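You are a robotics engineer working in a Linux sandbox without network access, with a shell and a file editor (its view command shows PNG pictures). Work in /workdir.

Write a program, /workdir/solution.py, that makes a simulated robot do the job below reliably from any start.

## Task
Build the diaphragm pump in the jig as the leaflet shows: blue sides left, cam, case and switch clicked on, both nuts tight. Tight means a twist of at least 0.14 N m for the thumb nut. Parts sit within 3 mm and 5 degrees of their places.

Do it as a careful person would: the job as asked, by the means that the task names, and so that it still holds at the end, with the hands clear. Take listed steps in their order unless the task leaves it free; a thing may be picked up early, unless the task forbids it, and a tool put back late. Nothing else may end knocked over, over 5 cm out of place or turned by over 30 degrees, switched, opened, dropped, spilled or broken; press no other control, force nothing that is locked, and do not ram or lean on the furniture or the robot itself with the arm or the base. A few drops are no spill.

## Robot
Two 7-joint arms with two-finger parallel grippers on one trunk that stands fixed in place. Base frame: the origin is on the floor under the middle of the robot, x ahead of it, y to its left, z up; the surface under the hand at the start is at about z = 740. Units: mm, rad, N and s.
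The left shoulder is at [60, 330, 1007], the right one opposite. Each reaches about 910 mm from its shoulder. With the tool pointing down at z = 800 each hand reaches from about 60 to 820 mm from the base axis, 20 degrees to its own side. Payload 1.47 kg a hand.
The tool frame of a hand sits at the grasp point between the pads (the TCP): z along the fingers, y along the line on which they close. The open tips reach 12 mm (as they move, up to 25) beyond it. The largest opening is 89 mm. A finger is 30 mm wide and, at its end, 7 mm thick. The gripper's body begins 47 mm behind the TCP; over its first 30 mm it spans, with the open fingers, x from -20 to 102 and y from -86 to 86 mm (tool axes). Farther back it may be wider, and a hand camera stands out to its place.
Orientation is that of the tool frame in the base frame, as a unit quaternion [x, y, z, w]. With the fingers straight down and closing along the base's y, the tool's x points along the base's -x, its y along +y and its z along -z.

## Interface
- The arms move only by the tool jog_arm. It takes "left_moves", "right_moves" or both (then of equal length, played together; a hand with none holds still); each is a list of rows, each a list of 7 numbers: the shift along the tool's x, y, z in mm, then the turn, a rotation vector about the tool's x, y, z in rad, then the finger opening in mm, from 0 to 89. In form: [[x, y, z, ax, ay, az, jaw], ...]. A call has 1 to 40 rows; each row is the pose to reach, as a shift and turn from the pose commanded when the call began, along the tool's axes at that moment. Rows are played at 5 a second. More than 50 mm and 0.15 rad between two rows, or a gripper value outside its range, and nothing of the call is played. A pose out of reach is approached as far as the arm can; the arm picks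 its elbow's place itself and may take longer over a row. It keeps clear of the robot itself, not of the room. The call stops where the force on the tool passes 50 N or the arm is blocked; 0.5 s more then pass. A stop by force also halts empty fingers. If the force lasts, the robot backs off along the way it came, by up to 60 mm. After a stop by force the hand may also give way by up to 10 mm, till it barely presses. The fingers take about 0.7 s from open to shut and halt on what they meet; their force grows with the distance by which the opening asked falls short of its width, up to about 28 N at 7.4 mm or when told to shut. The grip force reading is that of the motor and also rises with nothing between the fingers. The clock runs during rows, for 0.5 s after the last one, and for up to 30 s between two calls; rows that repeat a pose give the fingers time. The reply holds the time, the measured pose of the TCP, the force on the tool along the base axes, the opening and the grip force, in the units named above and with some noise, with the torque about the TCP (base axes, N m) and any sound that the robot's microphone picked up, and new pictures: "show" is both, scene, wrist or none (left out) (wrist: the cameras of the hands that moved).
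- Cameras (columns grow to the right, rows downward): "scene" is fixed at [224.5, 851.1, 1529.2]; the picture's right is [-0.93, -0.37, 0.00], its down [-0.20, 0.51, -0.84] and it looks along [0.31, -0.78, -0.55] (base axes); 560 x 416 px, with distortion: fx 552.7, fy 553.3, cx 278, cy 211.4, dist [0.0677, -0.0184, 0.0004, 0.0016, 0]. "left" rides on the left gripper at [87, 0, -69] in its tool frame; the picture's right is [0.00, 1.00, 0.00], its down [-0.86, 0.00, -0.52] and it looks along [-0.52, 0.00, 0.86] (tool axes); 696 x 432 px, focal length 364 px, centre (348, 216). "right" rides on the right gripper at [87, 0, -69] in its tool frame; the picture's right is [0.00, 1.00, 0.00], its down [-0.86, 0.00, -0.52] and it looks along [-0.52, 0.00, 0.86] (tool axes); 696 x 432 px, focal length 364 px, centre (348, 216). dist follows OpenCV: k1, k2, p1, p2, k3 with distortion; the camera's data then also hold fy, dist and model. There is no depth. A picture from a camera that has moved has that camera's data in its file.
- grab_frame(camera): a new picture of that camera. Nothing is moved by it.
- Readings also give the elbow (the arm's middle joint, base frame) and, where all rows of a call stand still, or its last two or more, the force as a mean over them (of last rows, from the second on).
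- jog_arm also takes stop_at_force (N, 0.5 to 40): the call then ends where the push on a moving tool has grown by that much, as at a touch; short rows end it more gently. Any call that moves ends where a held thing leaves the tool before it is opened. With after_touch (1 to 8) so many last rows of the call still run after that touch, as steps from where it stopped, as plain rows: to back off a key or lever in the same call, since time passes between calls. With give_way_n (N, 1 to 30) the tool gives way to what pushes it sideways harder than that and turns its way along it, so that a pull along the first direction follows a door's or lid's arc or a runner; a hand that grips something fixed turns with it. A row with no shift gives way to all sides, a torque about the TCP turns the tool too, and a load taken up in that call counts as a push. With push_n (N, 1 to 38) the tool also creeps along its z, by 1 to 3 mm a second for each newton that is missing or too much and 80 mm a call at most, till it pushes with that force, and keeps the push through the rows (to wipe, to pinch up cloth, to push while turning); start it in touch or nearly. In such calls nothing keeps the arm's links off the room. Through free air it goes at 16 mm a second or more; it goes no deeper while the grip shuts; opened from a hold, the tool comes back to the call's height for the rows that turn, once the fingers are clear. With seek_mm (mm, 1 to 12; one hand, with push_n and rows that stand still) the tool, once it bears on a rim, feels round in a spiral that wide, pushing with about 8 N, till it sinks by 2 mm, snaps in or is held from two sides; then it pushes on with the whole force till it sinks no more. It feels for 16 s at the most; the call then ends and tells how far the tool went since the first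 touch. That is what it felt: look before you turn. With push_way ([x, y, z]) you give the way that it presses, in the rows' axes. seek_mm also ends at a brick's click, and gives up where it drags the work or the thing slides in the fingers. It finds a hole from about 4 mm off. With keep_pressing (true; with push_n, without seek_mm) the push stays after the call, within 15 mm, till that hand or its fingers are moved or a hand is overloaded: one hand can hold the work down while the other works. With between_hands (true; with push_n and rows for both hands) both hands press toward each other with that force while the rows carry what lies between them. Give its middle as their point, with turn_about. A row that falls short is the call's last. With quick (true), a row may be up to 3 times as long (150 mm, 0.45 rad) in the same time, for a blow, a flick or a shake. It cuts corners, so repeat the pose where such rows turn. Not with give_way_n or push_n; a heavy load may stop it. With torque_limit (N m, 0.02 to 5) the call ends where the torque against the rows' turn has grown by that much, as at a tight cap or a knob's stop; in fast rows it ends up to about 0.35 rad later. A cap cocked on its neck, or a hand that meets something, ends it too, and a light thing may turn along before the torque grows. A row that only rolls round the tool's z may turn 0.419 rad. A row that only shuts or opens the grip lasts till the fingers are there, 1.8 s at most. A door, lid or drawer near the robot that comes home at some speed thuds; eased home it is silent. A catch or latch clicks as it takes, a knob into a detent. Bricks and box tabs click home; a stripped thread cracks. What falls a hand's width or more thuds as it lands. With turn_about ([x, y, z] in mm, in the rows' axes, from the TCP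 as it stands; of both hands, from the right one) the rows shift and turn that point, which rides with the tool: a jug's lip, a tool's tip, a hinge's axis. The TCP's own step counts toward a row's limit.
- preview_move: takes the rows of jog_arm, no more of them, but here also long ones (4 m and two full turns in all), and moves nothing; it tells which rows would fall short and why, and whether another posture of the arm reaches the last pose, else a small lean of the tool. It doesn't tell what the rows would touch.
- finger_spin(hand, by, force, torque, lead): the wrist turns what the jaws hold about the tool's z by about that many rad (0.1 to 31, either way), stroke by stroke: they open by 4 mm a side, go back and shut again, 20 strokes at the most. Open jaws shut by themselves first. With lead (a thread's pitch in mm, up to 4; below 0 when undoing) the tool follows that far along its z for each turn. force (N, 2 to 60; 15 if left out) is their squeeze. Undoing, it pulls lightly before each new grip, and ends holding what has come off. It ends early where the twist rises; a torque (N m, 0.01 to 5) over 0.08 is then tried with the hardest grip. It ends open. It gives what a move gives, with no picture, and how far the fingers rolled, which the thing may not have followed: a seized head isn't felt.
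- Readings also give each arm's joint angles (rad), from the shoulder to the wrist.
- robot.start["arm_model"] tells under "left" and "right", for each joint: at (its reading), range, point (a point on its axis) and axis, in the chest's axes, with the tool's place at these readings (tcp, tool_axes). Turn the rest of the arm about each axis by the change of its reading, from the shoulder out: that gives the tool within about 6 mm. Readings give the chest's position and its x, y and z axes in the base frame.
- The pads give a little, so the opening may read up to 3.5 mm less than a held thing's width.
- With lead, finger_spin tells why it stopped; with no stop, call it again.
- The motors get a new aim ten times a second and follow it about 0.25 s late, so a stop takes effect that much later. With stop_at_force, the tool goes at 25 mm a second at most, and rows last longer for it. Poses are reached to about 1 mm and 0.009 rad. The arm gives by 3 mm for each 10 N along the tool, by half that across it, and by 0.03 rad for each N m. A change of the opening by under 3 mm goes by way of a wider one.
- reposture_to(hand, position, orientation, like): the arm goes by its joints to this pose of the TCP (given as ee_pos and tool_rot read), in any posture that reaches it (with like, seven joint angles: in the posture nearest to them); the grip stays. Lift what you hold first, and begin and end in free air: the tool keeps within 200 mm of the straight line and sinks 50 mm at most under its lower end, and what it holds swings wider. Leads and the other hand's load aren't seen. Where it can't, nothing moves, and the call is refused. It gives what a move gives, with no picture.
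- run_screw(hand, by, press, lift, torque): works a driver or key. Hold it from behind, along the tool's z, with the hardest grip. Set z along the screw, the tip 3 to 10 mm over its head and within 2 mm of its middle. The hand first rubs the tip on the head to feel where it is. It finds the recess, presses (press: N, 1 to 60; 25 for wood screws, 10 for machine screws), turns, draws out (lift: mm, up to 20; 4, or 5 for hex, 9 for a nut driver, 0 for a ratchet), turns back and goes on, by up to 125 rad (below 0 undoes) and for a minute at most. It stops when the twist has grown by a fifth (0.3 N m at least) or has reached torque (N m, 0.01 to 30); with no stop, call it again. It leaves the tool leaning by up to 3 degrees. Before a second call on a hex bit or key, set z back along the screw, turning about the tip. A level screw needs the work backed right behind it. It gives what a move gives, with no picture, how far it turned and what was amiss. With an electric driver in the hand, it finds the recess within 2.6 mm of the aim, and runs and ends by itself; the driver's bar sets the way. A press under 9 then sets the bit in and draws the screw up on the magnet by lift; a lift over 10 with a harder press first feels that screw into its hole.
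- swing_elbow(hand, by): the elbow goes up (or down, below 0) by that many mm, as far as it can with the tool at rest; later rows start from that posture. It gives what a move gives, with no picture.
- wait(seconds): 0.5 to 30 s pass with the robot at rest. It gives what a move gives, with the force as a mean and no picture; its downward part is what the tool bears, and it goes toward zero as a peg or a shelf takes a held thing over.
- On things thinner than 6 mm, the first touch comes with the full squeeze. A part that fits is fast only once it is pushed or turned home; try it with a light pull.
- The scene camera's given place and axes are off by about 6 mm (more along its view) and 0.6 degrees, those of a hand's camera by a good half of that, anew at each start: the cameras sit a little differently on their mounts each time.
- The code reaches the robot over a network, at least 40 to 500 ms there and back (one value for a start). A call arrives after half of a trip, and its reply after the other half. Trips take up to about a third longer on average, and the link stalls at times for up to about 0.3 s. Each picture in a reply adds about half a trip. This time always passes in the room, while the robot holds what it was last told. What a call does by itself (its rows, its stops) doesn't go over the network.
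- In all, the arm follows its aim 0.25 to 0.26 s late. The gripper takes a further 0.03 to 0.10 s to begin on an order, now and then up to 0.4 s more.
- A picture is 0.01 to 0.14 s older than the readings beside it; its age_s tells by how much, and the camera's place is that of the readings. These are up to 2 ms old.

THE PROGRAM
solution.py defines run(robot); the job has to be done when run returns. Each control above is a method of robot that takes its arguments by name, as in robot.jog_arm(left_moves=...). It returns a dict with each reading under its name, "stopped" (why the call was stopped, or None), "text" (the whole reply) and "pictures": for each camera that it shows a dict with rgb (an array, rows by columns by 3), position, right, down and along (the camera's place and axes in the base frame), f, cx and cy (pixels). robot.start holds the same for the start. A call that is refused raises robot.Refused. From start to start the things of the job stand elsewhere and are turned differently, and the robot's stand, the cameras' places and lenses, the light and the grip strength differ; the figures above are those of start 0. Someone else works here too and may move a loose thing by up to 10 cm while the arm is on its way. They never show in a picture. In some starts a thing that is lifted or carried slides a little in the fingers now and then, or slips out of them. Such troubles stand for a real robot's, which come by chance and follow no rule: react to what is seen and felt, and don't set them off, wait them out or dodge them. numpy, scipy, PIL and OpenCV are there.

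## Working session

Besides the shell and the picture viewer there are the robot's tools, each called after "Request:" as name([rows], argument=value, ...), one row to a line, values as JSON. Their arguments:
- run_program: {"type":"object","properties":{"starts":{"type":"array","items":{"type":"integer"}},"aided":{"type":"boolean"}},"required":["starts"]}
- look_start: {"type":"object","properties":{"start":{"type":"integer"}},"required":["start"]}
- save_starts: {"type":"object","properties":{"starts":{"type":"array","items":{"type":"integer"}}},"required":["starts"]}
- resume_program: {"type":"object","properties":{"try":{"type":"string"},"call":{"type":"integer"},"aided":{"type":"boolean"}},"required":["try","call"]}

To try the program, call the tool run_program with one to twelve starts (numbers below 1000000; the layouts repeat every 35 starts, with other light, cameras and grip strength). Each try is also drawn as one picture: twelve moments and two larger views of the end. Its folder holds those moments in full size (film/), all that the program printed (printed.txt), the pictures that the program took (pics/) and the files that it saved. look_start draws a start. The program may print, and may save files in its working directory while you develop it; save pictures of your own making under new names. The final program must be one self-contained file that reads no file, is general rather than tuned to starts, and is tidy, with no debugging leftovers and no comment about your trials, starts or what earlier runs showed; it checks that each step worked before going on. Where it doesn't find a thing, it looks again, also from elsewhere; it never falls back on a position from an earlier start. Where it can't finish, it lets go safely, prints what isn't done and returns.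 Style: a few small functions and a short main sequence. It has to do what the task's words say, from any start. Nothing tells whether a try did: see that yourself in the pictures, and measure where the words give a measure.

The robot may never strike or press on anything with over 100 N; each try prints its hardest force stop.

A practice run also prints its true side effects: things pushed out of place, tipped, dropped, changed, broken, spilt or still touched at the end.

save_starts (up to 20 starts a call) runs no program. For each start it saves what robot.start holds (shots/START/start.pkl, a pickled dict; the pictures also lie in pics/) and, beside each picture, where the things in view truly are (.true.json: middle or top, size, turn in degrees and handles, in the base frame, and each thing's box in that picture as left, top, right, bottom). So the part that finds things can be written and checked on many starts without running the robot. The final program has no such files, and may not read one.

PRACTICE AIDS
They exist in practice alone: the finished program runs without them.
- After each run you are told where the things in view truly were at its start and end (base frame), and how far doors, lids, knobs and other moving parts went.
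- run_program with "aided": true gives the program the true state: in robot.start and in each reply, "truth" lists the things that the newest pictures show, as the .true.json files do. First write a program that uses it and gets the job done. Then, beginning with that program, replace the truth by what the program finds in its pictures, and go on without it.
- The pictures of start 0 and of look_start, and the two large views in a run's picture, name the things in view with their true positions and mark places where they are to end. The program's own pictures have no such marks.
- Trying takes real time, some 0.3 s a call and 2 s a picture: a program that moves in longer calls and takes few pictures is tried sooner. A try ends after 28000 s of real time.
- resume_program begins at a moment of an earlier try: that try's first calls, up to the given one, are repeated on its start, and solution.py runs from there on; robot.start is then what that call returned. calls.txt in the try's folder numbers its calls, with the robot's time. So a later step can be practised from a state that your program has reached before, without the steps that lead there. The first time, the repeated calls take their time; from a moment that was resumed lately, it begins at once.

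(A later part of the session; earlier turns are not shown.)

```bash
cd /workdir && cat src/d_bench.py src/e_plan.py
```

```text
# ---------------------------------------------------------------- the bench

CORNER, SIZE = np.array([220, -520]), (760, 1040)       # the map's first cell and its extent, a cell a millimetre
LOOKS_RIGHT = 0.4                                       # the least likeness that counts as a find
BOLDEST_FIRST = (HOLDER, VALVE_PLATE, HEAD, CASE, MOTOR, WOBBLE, SWITCH, CAM, NUT, BLUE_VALVE, RED_VALVE)


def cells(points):
    """The map's rows and columns for points of the room."""
    index = np.clip(np.rint(points[..., :2] - CORNER).astype(int), 0, np.subtract(SIZE, 1))
    return index[..., 0], index[..., 1]


def disc(radius):
    return cv2.getStructuringElement(cv2.MORPH_ELLIPSE, (2 * radius + 1,) * 2)


@cache
def gripper_points(opening, width):
    """Points on the gripper's lower side, from the opening down to the width, in the tool's frame."""
    tip, inner, outer = tip_reach(width), width / 2 + 2, opening / 2
    paired = [((-15, inner, tip - 40), (15, outer + 8.5, tip)), ((-12, inner, tip - 60), (12, outer + 18, tip - 38)),
              ((-20, 0, -47), (20, outer + 42, -47)), ((20, 0, -47), (104, 24, -47)), ((-42, 0, -77), (42, 55, -77))]
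    points = np.concatenate([grid(*(np.linspace(a, b, int(np.ceil((b - a) / 5)) + 1) for a, b in zip(*box))) for box in paired])
    return np.r_[points, points * (1, -1, 1)]


class Bench:
    """What is known of the table: the jig, the pump so far, the loose parts and what is in the way."""

    def __init__(self):
        self.jig = self.pump = None                     # the pump has a little play in the jig
        self.built, self.loose = [], {step: None for step in STEPS}
        self.mat, self.slopes = np.zeros(SIZE, bool), np.zeros(SIZE, np.float32)

    def things(self, without=None):
        """(kind, pose) of all that stands on the table."""
        loose = [(step.kind, place) for step, place in self.loose.items() if step is not without and place is not None]
        return [(JIG, self.jig), *((step.kind, self.pump @ step.seat) for step in self.built), *loose]

    def chart(self, views):
        """Maps the bare mat. Wide things beside it, like the leaflet, are taken to rise steeply from their rims."""
        ground = grid(*(first + np.arange(0, size, 2) + 0.5 for first, size in zip(CORNER, SIZE)), [TABLE])
        seen = np.max([view.sample(view.colours["mat"], ground) for view in views], 0).reshape(SIZE[0] // 2, -1) > 0.6
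        _, labels, sizes, _ = cv2.connectedComponentsWithStats(cv2.morphologyEx(np.uint8(seen), cv2.MORPH_OPEN, disc(1)))
        other = np.uint8(labels != 1 + sizes[1:, cv2.CC_STAT_AREA].argmax())
        wide = other & cv2.dilate(cv2.morphologyEx(other, cv2.MORPH_OPEN, disc(25)), disc(11))
        wide, other = (cv2.resize(mask, SIZE[::-1], interpolation=cv2.INTER_NEAREST) for mask in (wide, other))
        self.mat = other == 0
        self.slopes = (10 + 1.7 * cv2.distanceTransform(wide, cv2.DIST_L2, 5)) * wide

    def heights(self, things):
        """The map of how high things stand over the table."""
        heights = self.slopes.copy()
        for kind, place in things:
            for rim in kind.rims:
                mask = np.zeros(SIZE, np.uint8)
                rim = apply(place, rim)
                cv2.fillConvexPoly(mask, cv2.convexHull(np.int32(np.c_[cells(rim)[::-1]])), 1)
                np.maximum(heights, rim[:, 2].max() - TABLE, out=heights, where=mask > 0)
        return heights

    def gauge(self, without):
        """A function that tells how many millimetres, up to eight, some points keep from the other things."""
        heights, layers = self.heights(self.things(without)), []
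        heights[heights == 0] = -100
        for margin in range(1, 9):
            heights = cv2.dilate(heights, disc(1) if margin % 2 else np.ones((3, 3)))
            layers.append(TABLE + heights + margin)
        layers = np.dstack(layers)
        return lambda points: (points[:, 2:] > layers[cells(points)]).all(0).sum()

    def free_spots(self, step):
        """Places of bare mat between the jig and the robot, the roomiest first."""
        free = self.mat & (self.heights(self.things(step)) == 0)
        room = cv2.distanceTransform(np.uint8(free), cv2.DIST_L2, 5) - step.kind.radius
        places = self.jig[:2, 3] + grid(np.arange(-280, -40, 20), np.arange(-260, 180, 20))
        places = places[room[cells(places)] > 20]
        worth = np.minimum(room[cells(places)], 60) - 0.1 * norm(places - self.jig[:2, 3] + (180, 60), axis=1)
        return [pose(x, y, TABLE) for x, y in places[np.argsort(-worth)]]

    def top_between(self, start, goal):
        """The height of the tallest thing near the straight way between two poses."""
        way = np.linspace(start[:2, 3], goal[:2, 3], 30)
        near = [(kind, place) for kind, place in self.things()
                if norm(way - place[:2, 3], axis=1).min() < kind.radius + 110]
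        return max([TABLE + 30] + [place[2, 3] + rim[0, 2] for kind, place in near for rim in kind.rims])

    def places(self, kind, things, around=None, radius=None):
        """The spots of the table at which a part could stand."""
        places = grid(*(first + np.arange(0, size, 3 if kind.symmetry else 1.5) for first, size in zip(CORNER, SIZE)))
        if around is not None:
            places = places[norm(places - around[:2, 3], axis=1) < radius]
        return places[cv2.dilate(np.uint8(self.heights(things) > 0), disc(4))[cells(places)] == 0]

    def hide_pump(self, view):
        for kind, place in self.things()[1:1 + len(self.built)]:
            rims = np.concatenate(kind.rims)
            view.hide(apply(place, np.r_[rims, rims * (1, 1, 0)] * (1.05, 1.05, 1)))

    def update(self, views):
        """Forgets the places at which the pictures show bare mat, and looks for the parts that have none."""
        for view in views:
            self.hide_pump(view)
        for step, place in self.loose.items():
            if place is not None:
                top = apply(place, ring(0.6 * step.kind.radius, step.kind.height))
                if any(view.sample(view.colours["mat"], top).mean() > 0.75 for view in views):
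                    self.loose[step] = None
        for step in sorted(self.loose, key=lambda step: BOLDEST_FIRST.index(step.kind)):
            if self.loose[step] is None:
                self.loose[step] = self.find(step, views)

    def find(self, step, views, around=None, radius=None):
        """The pose of a loose part in the pictures, or None."""
        places = self.places(step.kind, self.things(step), around, radius)
        finds = [find for view in views for find in detect(view, step.kind, places)]
        score, place = max(finds, key=lambda find: find[0], default=(0, None))
        return place if score > LOOKS_RIGHT else None


# ---------------------------------------------------------------- planning

SPARE = 13                                      # how much wider than a part the fingers come down
LEANS = (0, 0.15, -0.15, 0.3, -0.3, 0.45, -0.45, 0.6, -0.6)


@dataclass
class Hold:
    """A hand's hold on a part."""
    hand: Hand
    width: float
    tool: np.ndarray                # the tool's pose in the part's frame
    place: np.ndarray               # the part's pose on the table
    cost: float
    view: View = None               # the picture taken when the fingers had shut


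def effort(hand, gauge, width, tool):
    """What it costs to bring the open fingers to a pose; infinite if the arm or the room falls short."""
    strain = hand.strain(tool)
    room = gauge(apply(tool, gripper_points(width + SPARE, width))) if strain < np.inf else 0
    return strain + 0.2 * (8 - room) ** 2 if room > 1 else np.inf


def best_first(holds):
    return sorted((hold for hold in holds if hold.cost < np.inf), key=lambda hold: hold.cost)


def seating_holds(hands, gauge, step, place, seat):
    """The holds with which a part can go from its place right to its seat."""
    holds = []
    for hand, grip in product(hands, step.grips):
        tool = grip.tool()
        seating = hand.strain(raised(seat, step.entry + 5) @ tool)
        if seating < np.inf:
            holds += [Hold(hand, grip.width, tool, place @ turn, seating + effort(hand, gauge, grip.width, place @ turn @ tool))
                      for turn in step.kind.turns]
    return best_first(holds)


def carrying_holds(hands, gauge, kind, place):
    """All holds with which a part can be taken from its place, with a leaning hand if need be."""
    return best_first(Hold(hand, grip.width, grip.tool(lean), place @ turn, effort(hand, gauge, grip.width, place @ turn @ grip.tool(lean)))
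                      for hand, grip, lean, turn in product(hands, kind.grips, LEANS, kind.turns))


def plan(hands, bench, step):
    """The hold to take a part with, and None or the place to set it down at for a better hold."""
    gauge, place, seat = bench.gauge(step), bench.loose[step], bench.pump @ step.seat
    direct = seating_holds(hands, gauge, step, place, seat)
    carrying = [] if direct and direct[0].cost < 5 else carrying_holds(hands, gauge, step.kind, place)
    if direct and (not carrying or direct[0].cost < carrying[0].cost + 4):
        return direct[0], None
    for hold, spot in product(carrying[:3], bench.free_spots(step)[:25]):
        turn = hold.hand.heading(spot[:2, 3]) - hold.hand.heading(place[:2, 3])
        for extra in (0, 0.5, -0.5, 1, -1, 1.6, -1.6, 2.3, -2.3, 3.1):
            goal = spot @ pose(yaw=yaw_of(hold.place) + turn + extra)
            if effort(hold.hand, gauge, hold.width, goal @ hold.tool) < 5:
                onward = seating_holds(hands, gauge, step, goal, seat)
                if onward and onward[0].cost < 4:
                    return hold, goal
    if direct:
        return direct[0], None
    raise Trouble(f"there is no room to take hold of the {step.kind.name}")
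```

```bash
cd /workdir && cat src/f_work.py; cat dev/b.sh dev/hook.py dev/harness.py dev/rs.py dev/sm.sh
```

```text
# ---------------------------------------------------------------- the work

HOVER = 70
SURVEY = ((370, 260, 0.25, -0.3), (580, 260, 0.25, -0.1), (770, 250, 3, 0.5),
          (770, 70, 3, 0.5), (580, 70, 0.25, -0.1), (370, 70, 0.25, -0.3))       # x, y, roll and lean of each look
ROUND_THE_JIG = ((250, 0.2, 0), (180, 0.2, 0.3), (180, 0.9, 0), (190, 1.8, -0.2), (230, 1.8, 0.2), (180, 3, 0))


def spread(kind, shift, height, tilt):
    """How far off a guessed pose may be, for fit."""
    return [shift, shift, height, tilt, tilt, 0.05 if kind.symmetry else 1e-6]


class Fitter:
    """The two hands at the bench."""

    def __init__(self, robot):
        self.hands = [Hand(robot, side) for side in ("left", "right")]
        self.bench, self.busy = Bench(), None

    def go(self, hand, goal, opening=None, load=25.0):
        """Takes a hand to the goal, with its load clear of all things and the other hand at rest."""
        if self.busy not in (None, hand):
            self.busy.travel(self.busy.rest)
        self.busy = hand
        top = TABLE + 90 if self.bench.jig is None else self.bench.top_between(hand.aim, goal)
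        hand.travel(goal, top + load + 12, opening)

    def look_at(self, hand, target, distance, roll, lean=0.0):
        lowest = TABLE + 100 if self.bench.jig is None else self.bench.top_between(pose(*target), pose(*target)) + 35
        while hand.facing(target, distance, roll, lean)[2, 3] < lowest:
            distance += 5
        self.go(hand, hand.facing(target, distance, roll, lean), 89)
        return hand.look()

    def sweep(self, turn=0.0):
        """Pictures of the whole table, one after the other, each with its hand."""
        for hand, (x, y, roll, lean) in product(self.hands, SURVEY):
            yield hand, self.look_at(hand, np.array([x, y * hand.sign, TABLE]), 260, roll + turn, lean)

    def survey(self):
        """Finds the jig, sets the cameras right by it, maps the table and finds the parts."""
        for turn in (0, 1.2):
            seen = list(self.sweep(turn))
            places = grid(np.arange(400, 800, 3), np.arange(-300, 300, 3))
            finds = [find for _, view in seen for find in detect(view, JIG, places)]
            score, guess = max(finds, key=lambda find: find[0], default=(0, None))
            if score > LOOKS_RIGHT:
                break
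        else:
            raise Trouble("the jig was not found")
        jigs = [self.calibrate(hand, guess) for hand in self.hands[::-1]]
        self.bench.jig = self.bench.pump = pose(*(jigs[0] + jigs[1])[:2, 3] / 2, TABLE, yaw_of(jigs[0] + jigs[1]))
        for hand, view in seen:
            view.mount = hand.mount
        self.bench.chart([view for _, view in seen])
        self.bench.update([view for _, view in seen])

    def calibrate(self, hand, guess):
        """Finds from pictures of the jig how the hand's camera sits, and returns the jig's pose."""
        for turn in (0, 0.4, 0.8):
            views = [self.look_at(hand, guess[:3, 3] + (0, 0, 25), distance, roll + turn, lean) for distance, roll, lean in ROUND_THE_JIG]
            jig, mount, met = fit(views, JIG.edges, guess, [8, 8, 1, 0.003, 0.003, 0.1], [4, 4, 4, 0.008, 0.008, 0.008],
                                  reaches=(12, 8, 6, 4, 3, 2, 1.5))
            trace_("calibrate", hand.side, untwist(jig), untwist(inv(hand.given_mount) @ mount) * (1, 1, 1, 1e3, 1e3, 1e3), met)
            if met > 0.33:
                hand.mount = mount
                return jig
        raise Trouble(f"the {hand.side} camera did not get a clear sight of the jig")

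    def search(self, step):
        """Looks round the busy hand, and then over the whole table, till the part is found."""
        hand, below = self.busy, np.r_[self.busy.tool[:2, 3], TABLE]
        nearby = ((hand, self.look_at(hand, below, 280, roll, lean)) for roll, lean in ((3, 0.4), (0.8, -0.2)))
        for _, view in chain(nearby, self.sweep(), self.sweep(1.2)):
            self.bench.update([view])
            if self.bench.loose[step] is not None:
                return
        raise Trouble(f"the {step.kind.name} was not found")

    def locate(self, step, view, guess):
        """The exact pose of a loose part that should stand near the guess, or None."""
        starts, found = [guess], self.bench.find(step, [view], guess, 8)
        if found is not None:
            starts.append(min((found @ turn for turn in step.kind.turns), key=lambda turned: abs(yaw_of(inv(guess) @ turned))))
        fits = [fit([view], step.kind.edges, start, spread(step.kind, 2, 0.1, 0.001), reaches=(6, 4, 3, 2, 1.5)) for start in starts]
        place, _, met = max(fits, key=lambda result: result[2])
        trace_("hover", untwist(inv(guess) @ place), [round(float(f[2]), 2) for f in fits])
        return pose(*place[:2, 3], TABLE, yaw_of(place)) if met > 0.33 else None

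    def approach(self, step):
        """Brings a hand over the part and makes sure of its place; returns the plan for it."""
        for _ in range(6):
            if self.bench.loose[step] is None:
                self.search(step)
            hold, goal = plan(self.hands, self.bench, step)
            hand, tool = hold.hand, hold.place @ hold.tool
            trace_("plan", step.kind.name, hand.side, untwist(hold.place)[[0, 1, 5]], "roll", hand.roll(tool), "lean", tilt_of(tool), "cost", hold.cost, "goal", goal is not None and untwist(goal)[[0, 1, 5]])
            self.go(hand, hand.within_reach(raised(tool, HOVER)), hold.width + SPARE)
            view = hand.look()
            self.bench.update([view])
            self.bench.loose[step] = place = self.locate(step, view, hold.place)
            if place is not None and abs(yaw_of(inv(hold.place) @ place)) < 0.15:
                hold.place = place
                return hold, goal
        raise Trouble(f"the {step.kind.name} is not where it seemed to be")

    def take(self, step, hold):
        """Shuts the fingers on the part and notes how it lies in them."""
        hand, tool = hold.hand, hold.place @ hold.tool
        if hand.lower(raised(tool, step.kind.height), 6) or hand.lower(tool, 6):
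            raise Trouble(f"the fingers met something on the way to the {step.kind.name}")
        hand.settle(tool, 0.8)
        hand.set_opening(hold.width - 12)
        hold.view = hand.look()
        place, _, met = fit([hold.view], step.kind.edges, hold.place, spread(step.kind, 1, 0.2, 0.005), reaches=(5, 3, 2, 1.5))
        trace_("taken", untwist(inv(hold.place) @ place), met, hand.width)
        if not hand.holds(hold.width) or met < 0.22:
            self.let_go(hold)
            raise Trouble(f"the fingers missed the {step.kind.name}")
        self.bench.loose[step], hold.tool = None, inv(place) @ hold.view.tool

    def carry(self, step, hold, place):
        """Carries the part to a place in the air and checks that it has not slid in the fingers."""
        self.go(hold.hand, place @ hold.tool, load=hold.tool[2, 3])
        rows, alike = slide(hold.view, hold.hand.look(), apply(hold.view.tool @ inv(hold.tool), step.kind.outline))
        trace_("carried", rows, alike, hold.hand.width)
        if not hold.hand.holds(hold.width) or abs(rows) > 2 or alike < 0.4:
            raise Trouble(f"the {step.kind.name} slid in the fingers")

    def let_go(self, hold):
        """Takes the load off, opens the fingers and lifts them clear."""
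        hand = hold.hand
        hand.aim = raised(hand.tool, np.clip(0.3 * hand.reply[hand.side + "_force"][2], 0, 6))
        hand.set_opening(hold.width + SPARE)
        hand.rise(HOVER)

    def set_down(self, step, hold, place):
        """Stands the part on the table."""
        hand, tool = hold.hand, place @ hold.tool
        if apart(hand.tool, tool) > 4:
            self.go(hand, raised(tool, 15), load=hold.tool[2, 3] + 5)
        hand.lower(raised(tool, -2), 3)
        self.let_go(hold)
        self.bench.loose[step] = place

    def insert(self, step, hold):
        """Lowers the part into its seat, feeling for it where it catches, and clicks it on."""
        hand, seat = hold.hand, self.bench.pump @ step.seat
        floor = seat[2, 3] + (6 if step.kind is NUT else 0)
        self.carry(step, hold, raised(seat, step.entry + 5))
        hand.settle(raised(seat, step.entry + 3) @ hold.tool)
        hand.heard.clear()
        for _ in range(3):
            hand.lower(raised(seat, -1) @ hold.tool, 4)
            short = (hand.tool @ inv(hold.tool))[2, 3] - floor
            trace_("lowered", untwist(inv(seat) @ hand.tool @ inv(hold.tool)), hand.heard)
            if short < (3.5 if step.clicks else 1.5):
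                break
            hand.play([hand.aim] * 2, push_n=8, seek_mm=4)
        else:
            raise Trouble(f"the {step.kind.name} does not go into its seat")
        for force in (8, 13, 18, 23) if step.clicks else ():
            if "snap" not in hand.heard:
                hand.play([hand.aim] * 5, push_n=force)
                trace_("pressed", untwist(inv(seat) @ hand.tool @ inv(hold.tool)), hand.heard)
        if step.clicks and "snap" not in hand.heard:
            raise Trouble(f"the {step.kind.name} did not click on")

    def tighten(self, step, hold):
        """Spins a nut down its stud till it is tight."""
        hand, seat = hold.hand, self.bench.pump @ step.seat
        for _ in range(6):
            hand.note(hand.robot.finger_spin(hand=hand.side, by=13, lead=0.8, torque=0.26))
            hand.aim = hand.tool
            if "twist" in (hand.reply["stopped"] or ""):
                return
            height = max(hand.tool[2, 3], seat[2, 3] + 9 + tip_reach(hold.width))
            hand.settle(hand.upright((*seat[:2, 3], height), hand.roll(hand.tool)))
        raise Trouble("the thumb nut does not get tight")

    def inspect(self, step, hand):
        """Checks in two pictures that the part sits in its seat."""
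        seat, roll = self.bench.pump @ step.seat, hand.roll(hand.tool)
        height = max(self.bench.top_between(seat, seat) + 30, seat[2, 3] + step.kind.height + 65)
        views = []
        for roll in (roll, roll + (1.4 if roll < 2 else -1.4)):
            self.go(hand, hand.within_reach(hand.upright((*seat[:2, 3], height), roll)), 89)
            views.append(hand.look())
        seen, _, met = fit(views, step.kind.edges, seat, spread(step.kind, 1.5, 1.5, 0.02), reaches=(8, 6, 4, 3, 2, 1.5))
        off = untwist(inv(self.bench.jig @ step.seat) @ seen)
        trace_("inspect", off * (1, 1, 1, 1e2, 1e2, 1e2), met)
        if met < 0.25 or norm(off[:2]) > 2.8 or abs(off[2]) > 2 or norm(off[3:]) > 0.08:
            raise Trouble(f"the {step.kind.name} does not sit right")
        if step.kind.symmetry:
            self.bench.pump = pose(*seen[:2, 3], TABLE, yaw_of(seen))

    def fit_on(self, step):
        """Does one step of the leaflet, with more tries where something goes wrong."""
        for _ in range(8):
            hold, goal = self.approach(step)
            try:
                self.take(step, hold)
                if goal is not None:
                    self.carry(step, hold, raised(goal, 15))
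                    self.set_down(step, hold, goal)
                    continue
                self.insert(step, hold)
            except Trouble as trouble:
                print(f"Trying again: {trouble}.")
                if hold.hand.holds(hold.width):
                    self.set_down(step, hold, hold.place)
                elif hold.hand.tool[2, 3] < TABLE + HOVER + 20:
                    hold.hand.rise(HOVER)
                continue
            if step.kind is NUT:
                self.tighten(step, hold)
            self.let_go(hold)
            del self.bench.loose[step]
            self.bench.built.append(step)
            self.inspect(step, hold.hand)
            return
        raise Trouble(f"the {step.kind.name} could not be fitted")


def run(robot):
    fitter = Fitter(robot)
    try:
        for hand in fitter.hands:
            hand.unfold()
        fitter.survey()
        for step in STEPS:
            fitter.fit_on(step)
        print("The pump is built.")
    except Trouble as trouble:
        print(f"Stopped: {trouble}.")
    fitter.busy.travel(fitter.busy.rest)
#!/bin/sh
cd /workdir; cat src/a_model.py src/b_see.py src/c_hand.py src/d_bench.py src/e_plan.py src/f_work.py dev/harness.py dev/hook.py "$@" > solution.py; python -m py_compile solution.py

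def trace_(*a):
    log(f'[{_robot[0].n}]', *[round(float(x), 2) if isinstance(x, (float, np.floating)) else x for x in a])
_print = print
def print(*a, **k):
    log('PRINT', *a); _print(*a, **k)
_fit_on = Fitter.fit_on
def _saved_fit_on(self, step):
    save(f'step{STEPS.index(step)}', self)
    t = time.process_time()
    _fit_on(self, step)
    log(f'== done {step.kind.name}, cpu {time.process_time() - t:.0f}')
Fitter.fit_on = _saved_fit_on
_run = run
def run(robot):
    try:
        _run(wrap(robot))
    except Exception:
        log(traceback.format_exc()); raise


# ---- dev harness
import pickle, io, base64, zlib, time, traceback
np.set_printoptions(precision=2, suppress=True, linewidth=190)
LOG = open('log.txt', 'w')
def log(*a):
    LOG.write(" ".join(map(str, a)) + "\n"); LOG.flush()
class Proxy:
    def __init__(self, robot, n=0):
        self._r, self.n, self.start, self.Refused, self.last, self.truth = robot, n, robot.start, robot.Refused, robot.start, {}
    def __getattr__(self, name):
        f = getattr(self._r, name)
        def call(**kw):
            self.n += 1
            r = f(**kw)
            if 'left_ee_pos' in r: self.last = r
            side = kw.get('hand') or ('left' if 'left_moves' in kw else 'right' if 'right_moves' in kw else None)
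            opts = {k: v for k, v in kw.items() if not k.endswith('_moves') and k != 'hand'}
            if side and name not in ('preview_move', 'reposture_to') and (opts or r.get('stopped') or r.get('heard') or VERBOSE):
                extra = [l for l in r['text'].split('\n') if not l.startswith(('left_', 'right_', 'time_s', 'chest', 'left joints', 'right joints'))]
                extra = [l.replace('; the commanded pose is now the measured one', '') for l in extra]
                log(f'   #{self.n} t{r["time_s"]:.0f} {name} {side} {opts} pos', np.array(r[side + '_ee_pos']), 'F', np.array(r[side + '_force']), 'T', np.array(r[side + '_wrist_torque']), 'w', r[side + '_width'], 'g', r[side + '_grasp_force'], '|', ' '.join(extra)[:400])
            return r
        return call
VERBOSE = False
_robot = [None]
def save(name, obj):
    named = {id(v): k for k, v in globals().items() if isinstance(v, Kind) or (isinstance(v, type) and v.__module__ == Kind.__module__)}
    named.update({id(st): f'STEPS[{i}]' for i, st in enumerate(STEPS)})
    class P(pickle.Pickler):
        def persistent_id(self, o):
            return 'robot' if o is _robot[0] else named.get(id(o))
        def reducer_override(self, o):
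            if id(type(o)) in named and not isinstance(o, (Kind, Proxy, Step)):
                return type(o).__new__ if False else object.__new__, (type(o),), {k: v for k, v in o.__dict__.items() if k not in ('colours',) or True}
            return NotImplemented
    b = io.BytesIO(); P(b).dump((_robot[0].n, _n[0], obj))
    open(f'st_{name}_{_robot[0].n}.pkl', 'wb').write(zlib.compress(b.getvalue(), 1))
    log(f'== saved {name} at call {_robot[0].n}')
def restore(path):
    class U(pickle.Unpickler):
        def persistent_load(self, k):
            return _robot[0] if k == 'robot' else eval(k, globals())
    _robot[0].n, _n[0], obj = U(io.BytesIO(zlib.decompress(open(path, 'rb').read()))).load()
    return obj
_n = [0]
_look = Hand.look
def _logged_look(self, *a, **k):
    v = _look(self, *a, **k); _n[0] += 1
    pickle.dump(dict(side=self.side, pic=dict(rgb=v.rgb.astype('u1'), f=v.focal, cx=v.centre[0] + .5, cy=v.centre[1] + .5), tool=v.tool, mount=v.mount, opening=self.width, truth=self.reply.get('truth')), open(f'v{_n[0]:03d}.pkl', 'wb'))
    log(f'   view {_n[0]} {self.side} call {_robot[0].n}')
    return v
Hand.look = _logged_look
def wrap(robot):
    _robot[0] = Proxy(robot)
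    return _robot[0]

_travel = Hand.travel
def _logged_travel(self, goal, *a, **k):
    j0 = self.reply[self.side + '_joint angles']
    try:
        return _travel(self, goal, *a, **k)
    except Trouble:
        log('TRAVEL FAILED', self.side, 'goal', goal[:3, 3], 'roll', self.roll(goal), 'tilt', tilt_of(goal), 'at', self.tool[:3, 3], self.roll(self.tool), tilt_of(self.tool), 'joints', j0, '->', self.reply[self.side + '_joint angles'], self.reply[self.side + '_elbow'], '|', ' '.join(l for l in self.reply['text'].split('\n') if not l.startswith(('left_', 'right_', 'time_s', 'chest'))))
        raise
Hand.travel = _logged_travel

def resume(path, hands=lambda S: S.hands):
    S = restore(path)
    r = _robot[0].wait(seconds=0.5)
    for h in hands(S):
        h.note(r); log('resync', h.side, untwist(inv(h.aim) @ h.tool)); h.aim = h.tool
    return S
import os,sys,glob,json
os.chdir('/tmp')
exec(''.join(open(f).read() for f in sorted(glob.glob('/workdir/src/*.py'))+['/workdir/dev/harness.py']))
def trace_(*a): print(*[round(float(x), 2) if isinstance(x, (float, np.floating)) else x for x in a])
class R_: start={};Refused=Exception
wrap(R_())
os.chdir('/workdir');sys.path.insert(0,'dev')
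_t=open('dev/lib.py').read();exec(_t[_t.index('from mont'):])
def state(run,name): return restore(glob.glob(f'runs/{run}/st_{name}_*.pkl')[0])
def vw(run,k,F=None):
    v=load(f'runs/{run}/v{k:03d}.pkl')
    if F: v.mount=[h for h in F.hands if h.side==v.side][0].mount
    return v
def chartpic(B):
    H=B.heights(B.things());return np.ascontiguousarray(np.dstack([np.clip(H*3,0,255),B.mat*90,np.clip(H,0,255)+(H>0)*60]).clip(0,255).astype('u1')[::-1,::-1])
#!/bin/sh
# summary of a batch: sm.sh RUN
for d in /workdir/runs/$1_*; do echo "$(basename $d): done $(grep -c '== done' $d/log.txt)"; grep -n -E 'PRINT|Error|FAILED|pop|thud|crack' $d/log.txt | cut -c1-${2:-170}; done
```

View /workdir/start0/pics/000_scene.png

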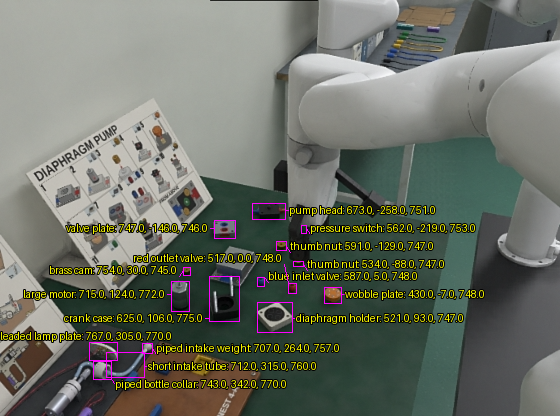

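```bash
cd /workdir && ls runs | tail -20; ls shots | wc -l; cat dev/lib.py dev/mont.py dev/mv.py dev/vc.py dev/lg.sh; sh dev/sm.sh 024; cat runs/024_start0/log.txt | cut -c1-220 | head -120
```

```text
012_start17
013_start17
014_start17
015_start17
016_start17
017_start17
018_start17
019_start17
020_start17
021_start17
022_start17
023_start17
024_start0
024_start13
024_start17
024_start20
024_start26
024_start27
024_start3
024_start34
35
import sys,pickle,json,time,os,glob;sys.path.insert(0,'/workdir/dev')
exec(open('/workdir/src/a_model.py').read()+open('/workdir/src/b_see.py').read())
from mont import mont
np.set_printoptions(precision=2,suppress=True,linewidth=170)
K={'large motor':MOTOR,'wobble plate':WOBBLE,'diaphragm holder':HOLDER,'valve plate':VALVE_PLATE,'blue inlet valve':BLUE_VALVE,'red outlet valve':RED_VALVE,'pump head':HEAD,'brass cam':CAM,'crank case':CASE,'thumb nut':NUT,'pressure switch':SWITCH}
def load(f):
    d=pickle.load(open(f,'rb'));v=View(d['pic'],d['tool'],d['mount'],d['opening']);v.side=d['side'];v.truth=d.get('truth');v.opening=d['opening'];return v
def bgr(v): return np.ascontiguousarray(v.rgb.astype('u1')[...,::-1])
def crop(v,centre,half=60,scale=4,draw=(),gain=1.0):
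    c=v.project(np.array([centre],float))[0]
    M=np.array([[scale,0,(half-c[0])*scale],[0,scale,(half-c[1])*scale]])
    im=cv2.warpAffine(np.clip(v.rgb[...,::-1]*gain,0,255).astype('u1'),M,(2*half*scale,2*half*scale),flags=cv2.INTER_CUBIC)
    for pts,col in draw:
        for p in v.project(pts).reshape(-1,2):
            q=M@np.r_[p,1];cv2.circle(im,(int(round(q[0])),int(round(q[1]))),1,col,-1)
    return im
def truth(s):
    return json.load(open(f'/workdir/shots/{s%35}/pics/000_scene.true.json'))['things']
import sys,cv2,numpy as np
def mont(files,out,cols=3,scale=1.0):
    ims=[cv2.imread(f) if isinstance(f,str) else f for f in files]
    ims=[cv2.resize(i,None,fx=scale,fy=scale,interpolation=cv2.INTER_AREA if scale<1 else cv2.INTER_CUBIC) for i in ims]
    h=max(i.shape[0] for i in ims);w=max(i.shape[1] for i in ims)
    rows=(len(ims)+cols-1)//cols
    M=np.zeros((rows*h,cols*w,3),np.uint8)
    for k,i in enumerate(ims):
        M[k//cols*h:k//cols*h+i.shape[0],k%cols*w:k%cols*w+i.shape[1]]=i
    cv2.imwrite(out,M)
if __name__=='__main__':
    mont(sys.argv[4:],sys.argv[1],int(sys.argv[2]),float(sys.argv[3]))
exec(open('/workdir/dev/lib.py').read())
run=sys.argv[1];ks=[int(a) for a in sys.argv[4:]]
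mont([bgr(load(glob.glob(f'runs/{run}*')[0]+f'/v{k:03d}.pkl')) for k in ks],'view/a.png',int(sys.argv[2]),float(sys.argv[3]))
exec(open('/workdir/dev/lib.py').read())
# usage: vc.py RUN cols scale call...   (views by call number)
d=glob.glob(f'runs/{sys.argv[1]}*')[0]
m={int(l.split()[4]):int(l.split()[1]) for l in open(d+'/log.txt') if l.startswith('   view')}
ims=[]
for c in sys.argv[4:]:
    k=m[max(x for x in m if x<=int(c))];im=bgr(load(f'{d}/v{k:03d}.pkl'));cv2.putText(im,f'{c} v{k}',(5,20),0,.7,(0,255,255),2);ims.append(im)
mont(ims,'view/a.png',int(sys.argv[2]),float(sys.argv[3]))
#!/bin/sh
d=$(ls -d /workdir/runs/* | tail -1); echo $d; grep -v '  view' $d/log.txt | cut -c1-${1:-420}; grep '  view' $d/log.txt | awk '{printf "%s ", $2}'; tail -3 $d/printed.txt
024_start0: done 12
128:TRAVEL FAILED right goal [661.22 -23.76 891.36] roll 0.48697962316457655 tilt 0.0004183059553201747 at [ 740.1 -137.3  897.7] 2.7533788892954703 0.016497815422460732 
129:PRINT Trying again: the right hand was stopped on its way.
250:PRINT The pump is built.
024_start13: done 10
127:   #219 t462 jog_arm right {} pos [ 708.9 -166.6  898.6] F [ 0.1  1.7 -0.4] T [-0.09 -0.02  0.01] w 39.9 g 0.0 | heard: thud stopped in row 10 (right hand): the held 
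128:TRAVEL FAILED right goal [660.6   26.34 891.85] roll 0.5214039632784228 tilt 0.0060286126770897576 at [ 708.9 -166.6  898.6] 1.3216492623401415 0.004472072601072936 j
129:PRINT Trying again: the right hand was stopped on its way.
251:   #401 t1015 finger_spin left {'by': 13, 'lead': 0.8, 'torque': 0.26} pos [680.8   5.6 885.8] F [-0.1 -0.2  0. ] T [-0.05  0.02 -0.01] w 0.0 g 19.1 | heard: thud fin
257:PRINT Stopped: the thumb nut does not get tight.
024_start17: done 12
251:PRINT The pump is built.
024_start20: done 0
42:PRINT Stopped: the motor does not sit right.
024_start26: done 0
25:PRINT Stopped: the jig was not found.
024_start27: done 0
32:PRINT Stopped: there is no room to take hold of the motor.
024_start3: done 12
37:PRINT Trying again: the motor slid in the fingers.
250:PRINT The pump is built.
024_start34: done 0
25:PRINT Stopped: the jig was not found.
   view 1 left call 5
   view 2 left call 8
   view 3 left call 11
   view 4 left call 14
   view 5 left call 17
   view 6 left call 20
   view 7 right call 24
   view 8 right call 27
   view 9 right call 30
   view 10 right call 33
   view 11 right call 36
   view 12 right call 39
   view 13 right call 42
   view 14 right call 45
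   view 15 right call 48
   view 16 right call 51
   view 17 right call 54
   view 18 right call 57
[57] calibrate right [660.06 -24.89 739.91   0.    -0.    -0.  ] [ 2.69  0.7  -1.33 -5.46  1.83  2.41] 0.63
   view 19 left call 61
   view 20 left call 64
   view 21 left call 67
   view 22 left call 70
   view 23 left call 73
   view 24 left call 76
[76] calibrate left [660.02 -24.92 739.86  -0.    -0.     0.  ] [ 2.31  2.74  4.9  -2.23  0.01 -4.25] 0.56
== saved step0 at call 76
[76] plan motor left [715.06 123.93   0.4 ] roll 2.28 lean 0.0 cost 1.88 goal False
   view 25 left call 79
[79] hover [-0.08 -0.84 -0.03 -0.   -0.    0.09] [0.41, 0.51]
   #80 t171 jog_arm left {'stop_at_force': 6} pos [715.8 123.9 844.9] F [-0.8 -0.3 -0.7] T [0.01 0.   0.  ] w 43.1 g 0.1 | 
   #81 t174 jog_arm left {'stop_at_force': 6} pos [714.9 123.  795. ] F [-0.2 -0.4  0.4] T [-0.01 -0.01  0.  ] w 43.1 g 0.0 | 
   view 26 left call 84
[84] taken [-0.25 -0.06  0.12  0.   -0.   -0.  ] 0.39 29.7
   view 27 left call 87
[87] carried 0 0.78 29.7
   #90 t187 jog_arm left {'stop_at_force': 4} pos [660.  -24.9 801.4] F [-1.   0.4  0.1] T [-0.01 -0.01  0.01] w 29.7 g 27.6 | 
[90] lowered [ 0.34 -0.31  0.02  0.   -0.01  0.  ] []
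   view 28 left call 95
   view 29 left call 98
[98] inspect [-0.15  0.09 -0.95 -0.94  0.53 -1.75] 0.44
== done motor, cpu 1
== saved step1 at call 98
[98] plan cam left [753.65  29.64  -0.2 ] roll 0.21 lean 0.3 cost 2.39 goal [ 460.04 -104.9    -0.61]
   view 30 left call 101
[101] hover [-0.02  0.15  0.01 -0.   -0.    0.  ] [0.67, 0.58]
   #102 t208 jog_arm left {'stop_at_force': 6} pos [754.5  30.1 782.2] F [ 0.3 -0.3 -0.9] T [ 0.07  0.   -0.04] w 28.4 g 0.1 | 
   #103 t210 jog_arm left {'stop_at_force': 6} pos [754.8  29.9 771. ] F [ 0.2  0.2 -0.2] T [ 0.02  0.01 -0.01] w 28.4 g 0.0 | 
   view 31 left call 106
[106] taken [-0.23  0.25  0.02 -0.   -0.   -0.  ] 0.66 16.1
   view 32 left call 109
[109] carried 0 0.98 16.1
   #110 t221 jog_arm left {'stop_at_force': 3} pos [ 462.1 -105.2  771. ] F [0.1 0.6 0.7] T [-0.02  0.    0.02] w 16.1 g 27.4 | stopped in row 6 (left hand): the force on the tool changed by as much as was asked; the com
[112] plan cam right [ 460.04 -104.9    -0.22] roll 1.52 lean 0.0 cost 0.6 goal False
   view 33 right call 116
[116] hover [ 0.93  0.33  0.02 -0.   -0.    0.03] [0.88, 0.96]
   #117 t241 jog_arm right {'stop_at_force': 6} pos [ 461.3 -104.8  778.1] F [ 0.6 -0.9  0.6] T [-0.01  0.    0.01] w 28.6 g 0.1 | 
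   #118 t242 jog_arm right {'stop_at_force': 6} pos [ 461.7 -104.9  767.7] F [-0.4  0.2 -0.2] T [-0.04 -0.01  0.  ] w 28.6 g 0.0 | 
   view 34 right call 121
[121] taken [ 0.71 -0.16  0.08 -0.   -0.    0.  ] 0.5 15.1
   view 35 right call 124
[124] carried 0 0.99 15.1
   #128 t256 jog_arm right {'stop_at_force': 4} pos [659.8 -24.7 826.8] F [ 0.3  0.2 -0.2] T [-0.02  0.01  0.02] w 15.1 g 28.1 | heard: snap stopped in row 5 (right hand): the force on the tool changed by as much as was 
[128] lowered [ 0.03  0.05  0.18 -0.   -0.01  0.01] ['snap']
   view 36 right call 133
   view 37 right call 136
[136] inspect [ 0.04  0.41  0.42  0.24 -0.42 -1.75] 0.52
== done cam, cpu 3
== saved step2 at call 136
[136] plan crank case left [623.26 106.3   -0.94] roll 1.01 lean 0.0 cost 1.5 goal False
   view 38 left call 140
[140] hover [ 0.87  1.06 -0.04 -0.   -0.   -0.02] [0.67, 0.69]
   #141 t286 jog_arm left {'stop_at_force': 6} pos [624.8 106.4 791.9] F [-0.5 -0.5  0. ] T [ 0.   -0.03 -0.04] w 64.7 g 0.0 | 
   #142 t288 jog_arm left {'stop_at_force': 6} pos [625.  106.1 771.1] F [-0.4 -0.4 -0.2] T [0.04 0.03 0.02] w 64.7 g 0.0 | 
   view 39 left call 145
[145] taken [ 0.36  0.61 -0.14 -0.   -0.    0.  ] 0.77 52.0
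   view 40 left call 148
[148] carried 0 0.72 52.0
   #152 t302 jog_arm left {'stop_at_force': 4} pos [660.4 -25.5 822.6] F [-0.2 -1.8  1.9] T [-0.05  0.04 -0.02] w 52.0 g 27.7 | 
[152] lowered [ 0.31  0.08  1.06  0.    0.   -0.  ] []
   #153 t304 jog_arm left {'push_n': 8} pos [660.8 -25.3 821.4] F [-0.9  1.6  7.2] T [-0.03  0.08 -0.01] w 52.0 g 27.9 | heard: snap
[153] pressed [ 0.75  0.24 -0.14  0.    0.   -0.  ] ['snap']
   view 41 left call 158
   view 42 left call 161
[161] inspect [ 0.37  0.56 -0.03 -0.53  0.13 -2.23] 0.68
== done crank case, cpu 2
== saved step3 at call 161
[161] plan wobble plate right [430.74  -7.55   0.  ] roll 1.5 lean 0.0 cost 0.63 goal False
   view 43 right call 165
[165] hover [ 0.04 -0.03  0.03 -0.   -0.   -0.  ] [0.85]
   #166 t334 jog_arm right {'stop_at_force': 6} pos [430.7  -7.3 791.5] F [0.  0.5 0.3] T [ 0.05  0.01 -0.01] w 47.0 g 0.0 | 
   #167 t336 jog_arm right {'stop_at_force': 6} pos [430.5  -7.6 774.7] F [-0.1  0.6 -0.1] T [ 0.04 -0.04  0.  ] w 47.0 g 0.1 | 
   view 44 right call 170
[170] taken [-0.09 -0.3   0.05 -0.   -0.    0.  ] 0.79 33.5
   view 45 right call 173
[173] carried 0 0.79 33.5
   #176 t349 jog_arm right {'stop_at_force': 4} pos [660.1 -24.  838.9] F [ 1.5 -2.3  2.4] T [-0.05  0.02  0.01] w 33.5 g 27.9 | 
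[176] lowered [-0.08  0.13  0.25  0.   -0.   -0.  ] []
   view 46 right call 181
   view 47 right call 184
[184] inspect [-0.18  1.06  1.1   1.19  0.07 -2.23] 0.74
== done wobble plate, cpu 2
== saved step4 at call 184
[184] plan diaphragm holder right [521.77  93.3    0.95] roll 1.36 lean 0.0 cost 0.96 goal False
   view 48 right call 187
[187] hover [-0.95  0.08  0.02 -0.   -0.    0.  ] [0.6, 0.6]
   #188 t373 jog_arm right {'stop_at_force': 6} pos [521.6  93.  778.9] F [-0.3 -0.3  0.2] T [0.05 0.   0.02] w 65.1 g 0.0 | 
   #189 t375 jog_arm right {'stop_at_force': 6} pos [520.4  92.5 765.1] F [-0.4  0.6  0.3] T [0.   0.02 0.02] w 65.1 g 0.1 | 
   view 49 right call 195
[195] taken [-0.13  1.12  0.19 -0.   -0.   -0.01] 0.74 52.0
   view 50 right call 198
[198] carried 0 0.91 52.0
   #202 t394 jog_arm right {'stop_at_force': 4} pos [660.8 -24.8 835.6] F [-0.3 -0.7  1.7] T [-0.03  0.    0.04] w 52.0 g 27.7 | 
[202] lowered [ 0.21  0.43  0.4   0.01 -0.    0.  ] []
   view 51 right call 207
   view 52 right call 210
[210] inspect [ 0.54  1.1   0.45 -0.51  0.15 -1.72] 0.64
== done diaphragm holder, cpu 2
== saved step5 at call 210
[210] plan valve plate right [ 745.82 -146.84   -2.67] roll 2.93 lean 0.0 cost 2.9 goal False
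```

```bash
cd /workdir && sed -n '120,260p' runs/024_start0/log.txt | grep -v '  view' | cut -c1-330
```

```text
[210] plan valve plate right [ 745.82 -146.84   -2.67] roll 2.93 lean 0.0 cost 2.9 goal False
[213] hover [-0.77  0.02  0.06 -0.   -0.    0.01] [0.77, 0.77]
   #214 t422 jog_arm right {'stop_at_force': 6} pos [ 746.6 -146.6  777.3] F [0.8 0.3 0.2] T [0. 0. 0.] w 64.9 g 0.2 | 
   #215 t424 jog_arm right {'stop_at_force': 6} pos [ 746.3 -146.9  765.6] F [-0.4 -0.9  0.5] T [ 0.01 -0.01 -0.03] w 64.9 g 0.0 | 
[218] taken [-0.32  0.01  0.24 -0.   -0.    0.  ] 0.83 52.2
   #219 t430 jog_arm right {} pos [ 740.1 -137.3  897.7] F [0.  0.2 0.2] T [-0.02  0.   -0.01] w 40.1 g 0.2 | stopped in row 11 (right hand): the held thing left the tool
TRAVEL FAILED right goal [661.22 -23.76 891.36] roll 0.48697962316457655 tilt 0.0004183059553201747 at [ 740.1 -137.3  897.7] 2.7533788892954703 0.016497815422460732 joints [-0.14, 1.48, 1.36, 0.754, -1.354, 1.492, 0.12] -> [-0.059, 1.311, 1.452, 0.623, -1.33, 1.698, -0.101] [346.2, -299.1, 1074.5] | right joints allow a turn ab
PRINT Trying again: the right hand was stopped on its way.
[222] plan valve plate right [ 739.64 -143.04   -2.66] roll 2.92 lean 0.0 cost 2.34 goal False
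[225] hover [-0.2   0.09  0.09  0.   -0.    0.  ] [0.8, 0.8]
   #226 t443 jog_arm right {'stop_at_force': 6} pos [ 739.6 -142.6  777.6] F [-0.1 -0.8  0.4] T [ 0.02 -0.01  0.02] w 64.4 g 0.0 | 
   #227 t445 jog_arm right {'stop_at_force': 6} pos [ 739.4 -142.7  765.4] F [ 0.3 -0.4  1.2] T [ 0.01  0.02 -0.02] w 64.4 g 0.1 | 
[230] taken [ 0.01 -0.46  0.21 -0.   -0.   -0.  ] 0.77 51.9
[234] carried 0 0.74 51.9
   #239 t467 jog_arm right {'stop_at_force': 4} pos [660.1 -24.3 848.2] F [-0.4  0.2 -0.5] T [0.02 0.   0.01] w 51.9 g 27.8 | 
[239] lowered [-0.82 -0.35 -1.39  0.01  0.   -0.01] []
[247] inspect [-0.29  0.62  0.54  0.96  0.83 -1.46] 0.54
== done valve plate, cpu 4
== saved step6 at call 247
[247] plan blue inlet valve right [586.62   5.08   1.57] roll 1.45 lean 0.0 cost 1.45 goal False
[250] hover [-0.06 -0.04 -0.    0.   -0.    0.  ] [0.75, 0.71]
   #251 t488 jog_arm right {'stop_at_force': 6} pos [580.2  13.6 790.2] F [ 0.2  0.  -0.2] T [0.02 0.03 0.01] w 26.8 g 0.0 | 
   #252 t490 jog_arm right {'stop_at_force': 6} pos [579.8  13.5 773.6] F [-0.1  1.   0.5] T [-0.01  0.02 -0.02] w 26.8 g 0.1 | 
[255] taken [ 0.11 -0.1   0.03 -0.    0.    0.  ] 0.79 13.6
[258] carried 0 0.41 13.6
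   #262 t506 jog_arm right {'stop_at_force': 4} pos [668.1  -5.3 864.2] F [ 0.  -0.2  1.5] T [-0.03  0.04  0.01] w 13.6 g 27.6 | stopped in row 4 (right hand): the force on the tool changed by as much as was asked; the commanded pose now lies on the row's line, as far along as the tool got
[262] lowered [-0.08  1.19  0.36  0.   -0.01  0.  ] []
[270] inspect [-0.17  1.63  0.15 -0.28  0.2  -1.47] 0.94
== done blue inlet valve, cpu 2
== saved step7 at call 270
[270] plan red outlet valve right [517.45   0.28   1.57] roll 1.48 lean 0.0 cost 0.8 goal False
[273] hover [-0.32  0.53 -0.01  0.   -0.    0.  ] [0.88, 0.79]
   #274 t527 jog_arm right {'stop_at_force': 6} pos [524.3  -8.1 790.3] F [ 0.6 -0.6  0.7] T [0.05 0.   0.  ] w 27.2 g 0.0 | 
   #275 t529 jog_arm right {'stop_at_force': 6} pos [524.   -7.6 773.4] F [ 0.1 -0.3  0.7] T [-0.01  0.01  0.05] w 27.2 g 0.1 | 
[279] taken [ 0.02 -0.23  0.05 -0.    0.   -0.  ] 0.83 14.0
[282] carried 0 0.68 13.8
   #285 t545 jog_arm right {'stop_at_force': 4} pos [650.5 -42.1 864. ] F [-0.3  0.3  1.1] T [-0.01  0.    0.03] w 13.8 g 28.4 | stopped in row 4 (right hand): the force on the tool changed by as much as was asked; the commanded pose now lies on the row's line, as far along as the tool got
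[285] lowered [-0.4   0.54 -0.3   0.01 -0.    0.  ] []
[293] inspect [-0.59  1.56  0.46  0.52  0.07 -1.47] 0.83
== done red outlet valve, cpu 2
== saved step8 at call 293
[293] plan pump head right [ 673.23 -258.51   -1.12] roll 2.8 lean 0.0 cost 1.16 goal False
[296] hover [-0.28 -0.03  0.02 -0.   -0.   -0.01] [0.49, 0.5]
   #297 t569 jog_arm right {'stop_at_force': 6} pos [ 673.1 -258.   781.3] F [-0.7  0.7  0.2] T [ 0.02 -0.04 -0.03] w 64.5 g 0.1 | 
   #298 t571 jog_arm right {'stop_at_force': 6} pos [ 673.5 -258.3  765.6] F [ 0.3 -0.4 -0.2] T [-0.01  0.01 -0.03] w 64.5 g 0.0 | 
[301] taken [ 0.01  0.07  0.06 -0.   -0.   -0.01] 0.52 52.0
[304] carried 0 0.78 52.0
   #306 t584 jog_arm right {'stop_at_force': 4} pos [659.9 -24.5 861.7] F [-0.2 -0.5  2.3] T [-0.05  0.04  0.03] w 52.0 g 28.3 | 
[306] lowered [-0.03 -0.36 -0.04  0.01  0.   -0.  ] []
[314] inspect [-0.17  0.07  0.09 -0.24  0.08 -1.13] 0.62
== done pump head, cpu 2
== saved step9 at call 314
[314] plan thumb nut right [535.27 -88.36  -0.2 ] roll 1.45 lean 0.0 cost 0.66 goal False
[317] hover [-0.7  -0.33 -0.01  0.    0.   -0.  ] [0.65, 0.54]
   #318 t607 jog_arm right {'stop_at_force': 6} pos [534.2 -88.7 786.9] F [-0.3  0.3  0. ] T [0.   0.   0.03] w 35.3 g 0.0 | 
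   #319 t608 jog_arm right {'stop_at_force': 6} pos [534.6 -88.8 771.9] F [-0.4  0.3  0.7] T [ 0.04 -0.01 -0.01] w 35.3 g 0.0 | 
[322] taken [ 0.11 -0.13 -0.02  0.    0.    0.  ] 0.59 21.3
[325] carried 0 0.97 21.3
   #327 t619 jog_arm right {'stop_at_force': 4} pos [641.3  -5.2 888.8] F [-0.2 -1.   0.7] T [-0.02  0.   -0.04] w 21.3 g 28.0 | stopped in row 4 (right hand): the force on the tool changed by as much as was asked; the commanded pose now lies on the row's line, as far along as the tool got
[327] lowered [ 0.07  0.49  4.68  0.    0.   -0.  ] []
   #328 t658 finger_spin right {'by': 13, 'lead': 0.8, 'torque': 0.26} pos [640.8  -4.4 887.3] F [-0.3 -0.7  0.1] T [-0.01  0.02  0.  ] w 32.5 g 0.0 | fingers rolled: 13.003 strokes: 5
   #331 t708 finger_spin right {'by': 13, 'lead': 0.8, 'torque': 0.26} pos [642.7  -5.4 886.3] F [ 0.1 -0.2 -0.1] T [-0.01  0.01 -0.03] w 32.4 g 0.1 | fingers rolled: 13.003 strokes: 5
   #336 t766 finger_spin right {'by': 13, 'lead': 0.8, 'torque': 0.26} pos [642.3  -4.6 885.5] F [-0.6  0.4  1.2] T [-0.02  0.   -0.02] w 32.8 g 0.0 | fingers rolled: 12.235 strokes: 6 stopped: the twist at the wrist rose to the torque asked for
[344] inspect [ 0.94  0.34  0.12  1.13 -3.59 -1.13] 0.7
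== done thumb nut, cpu 2
== saved step10 at call 344
[344] plan thumb nut right [ 591.05 -129.79   -0.39] roll 1.54 lean 0.0 cost 1.03 goal False
[347] hover [-0.66  0.19 -0.01  0.    0.   -0.  ] [0.62, 0.56]
   #348 t789 jog_arm right {'stop_at_force': 6} pos [ 591.  -129.2  785.7] F [-0.4  0.1  0.4] T [ 0.   -0.01 -0.02] w 35.0 g 0.1 | 
   #349 t791 jog_arm right {'stop_at_force': 6} pos [ 590.5 -129.4  772. ] F [0.9 0.4 0. ] T [ 0.03 -0.01  0.04] w 35.0 g 0.1 | 
[352] taken [-0.17  0.02 -0.01  0.    0.   -0.  ] 0.56 21.1
[355] carried 0 0.98 21.1
   #360 t805 jog_arm right {'stop_at_force': 4} pos [679.6 -44.5 888.8] F [-0.6 -0.1  0.7] T [ 0.   -0.03 -0.01] w 21.1 g 27.4 | stopped in row 4 (right hand): the force on the tool changed by as much as was asked; the commanded pose now lies on the row's line, as far along as the tool got
[360] lowered [ 0.61 -0.41  4.79  0.    0.   -0.  ] []
   #361 t844 finger_spin right {'by': 13, 'lead': 0.8, 'torque': 0.26} pos [678.7 -44.8 887.1] F [ 0.7 -0.7  0.4] T [0.   0.02 0.01] w 32.4 g 0.0 | fingers rolled: 13.003 strokes: 5
   #363 t892 finger_spin right {'by': 13, 'lead': 0.8, 'torque': 0.26} pos [677.5 -44.4 885.6] F [-0.6  0.1 -0.7] T [ 0.03 -0.02  0.  ] w 32.4 g 0.0 | fingers rolled: 13.003 strokes: 5
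   #368 t951 finger_spin right {'by': 13, 'lead': 0.8, 'torque': 0.26} pos [678.2 -45.6 886. ] F [-0.4  0.2  0.5] T [-0.02  0.03 -0.04] w 32.4 g 0.1 | fingers rolled: 12.147 strokes: 6 stopped: the twist at the wrist rose to the torque asked for
[376] inspect [-1.16 -0.67 -0.19  1.57 -2.8  -1.13] 0.68
== done thumb nut, cpu 2
== saved step11 at call 376
[376] plan pressure switch right [ 562.37 -218.86   -0.59] roll 1.59 lean 0.0 cost 0.77 goal False
[379] hover [-0.01 -0.22  0.    0.    0.    0.  ] [0.79, 0.83]
   #380 t974 jog_arm right {'stop_at_force': 6} pos [ 562.3 -219.7  793.5] F [-0.2  0.6 -0.1] T [-0.03  0.03  0.  ] w 35.2 g 0.0 | 
   #381 t976 jog_arm right {'stop_at_force': 6} pos [ 562.2 -219.6  771.6] F [-0.9  0.3  0.1] T [-0.03  0.   -0.02] w 35.2 g 0.0 | 
[384] taken [-0.4   0.07  0.01 -0.   -0.    0.  ] 0.79 21.6
[387] carried 0 0.85 21.6
   #390 t989 jog_arm right {'stop_at_force': 4} pos [660.5 -25.5 884.9] F [ 0.1 -0.3  2.1] T [-0.02  0.01 -0.02] w 21.6 g 27.9 | 
[390] lowered [-0.09  0.17  1.21  0.01 -0.   -0.  ] []
   #391 t990 jog_arm right {'push_n': 8} pos [660.9 -25.4 883.8] F [-1.8 -1.8  7.3] T [-0.12  0.17  0.04] w 21.6 g 28.2 | heard: snap
[391] pressed [ 0.32  0.14  0.11  0.   -0.   -0.  ] ['snap']
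[399] inspect [ 0.03  0.13  0.78 -0.48 -0.53 -1.13] 0.79
== done pressure switch, cpu 2
PRINT The pump is built.
```

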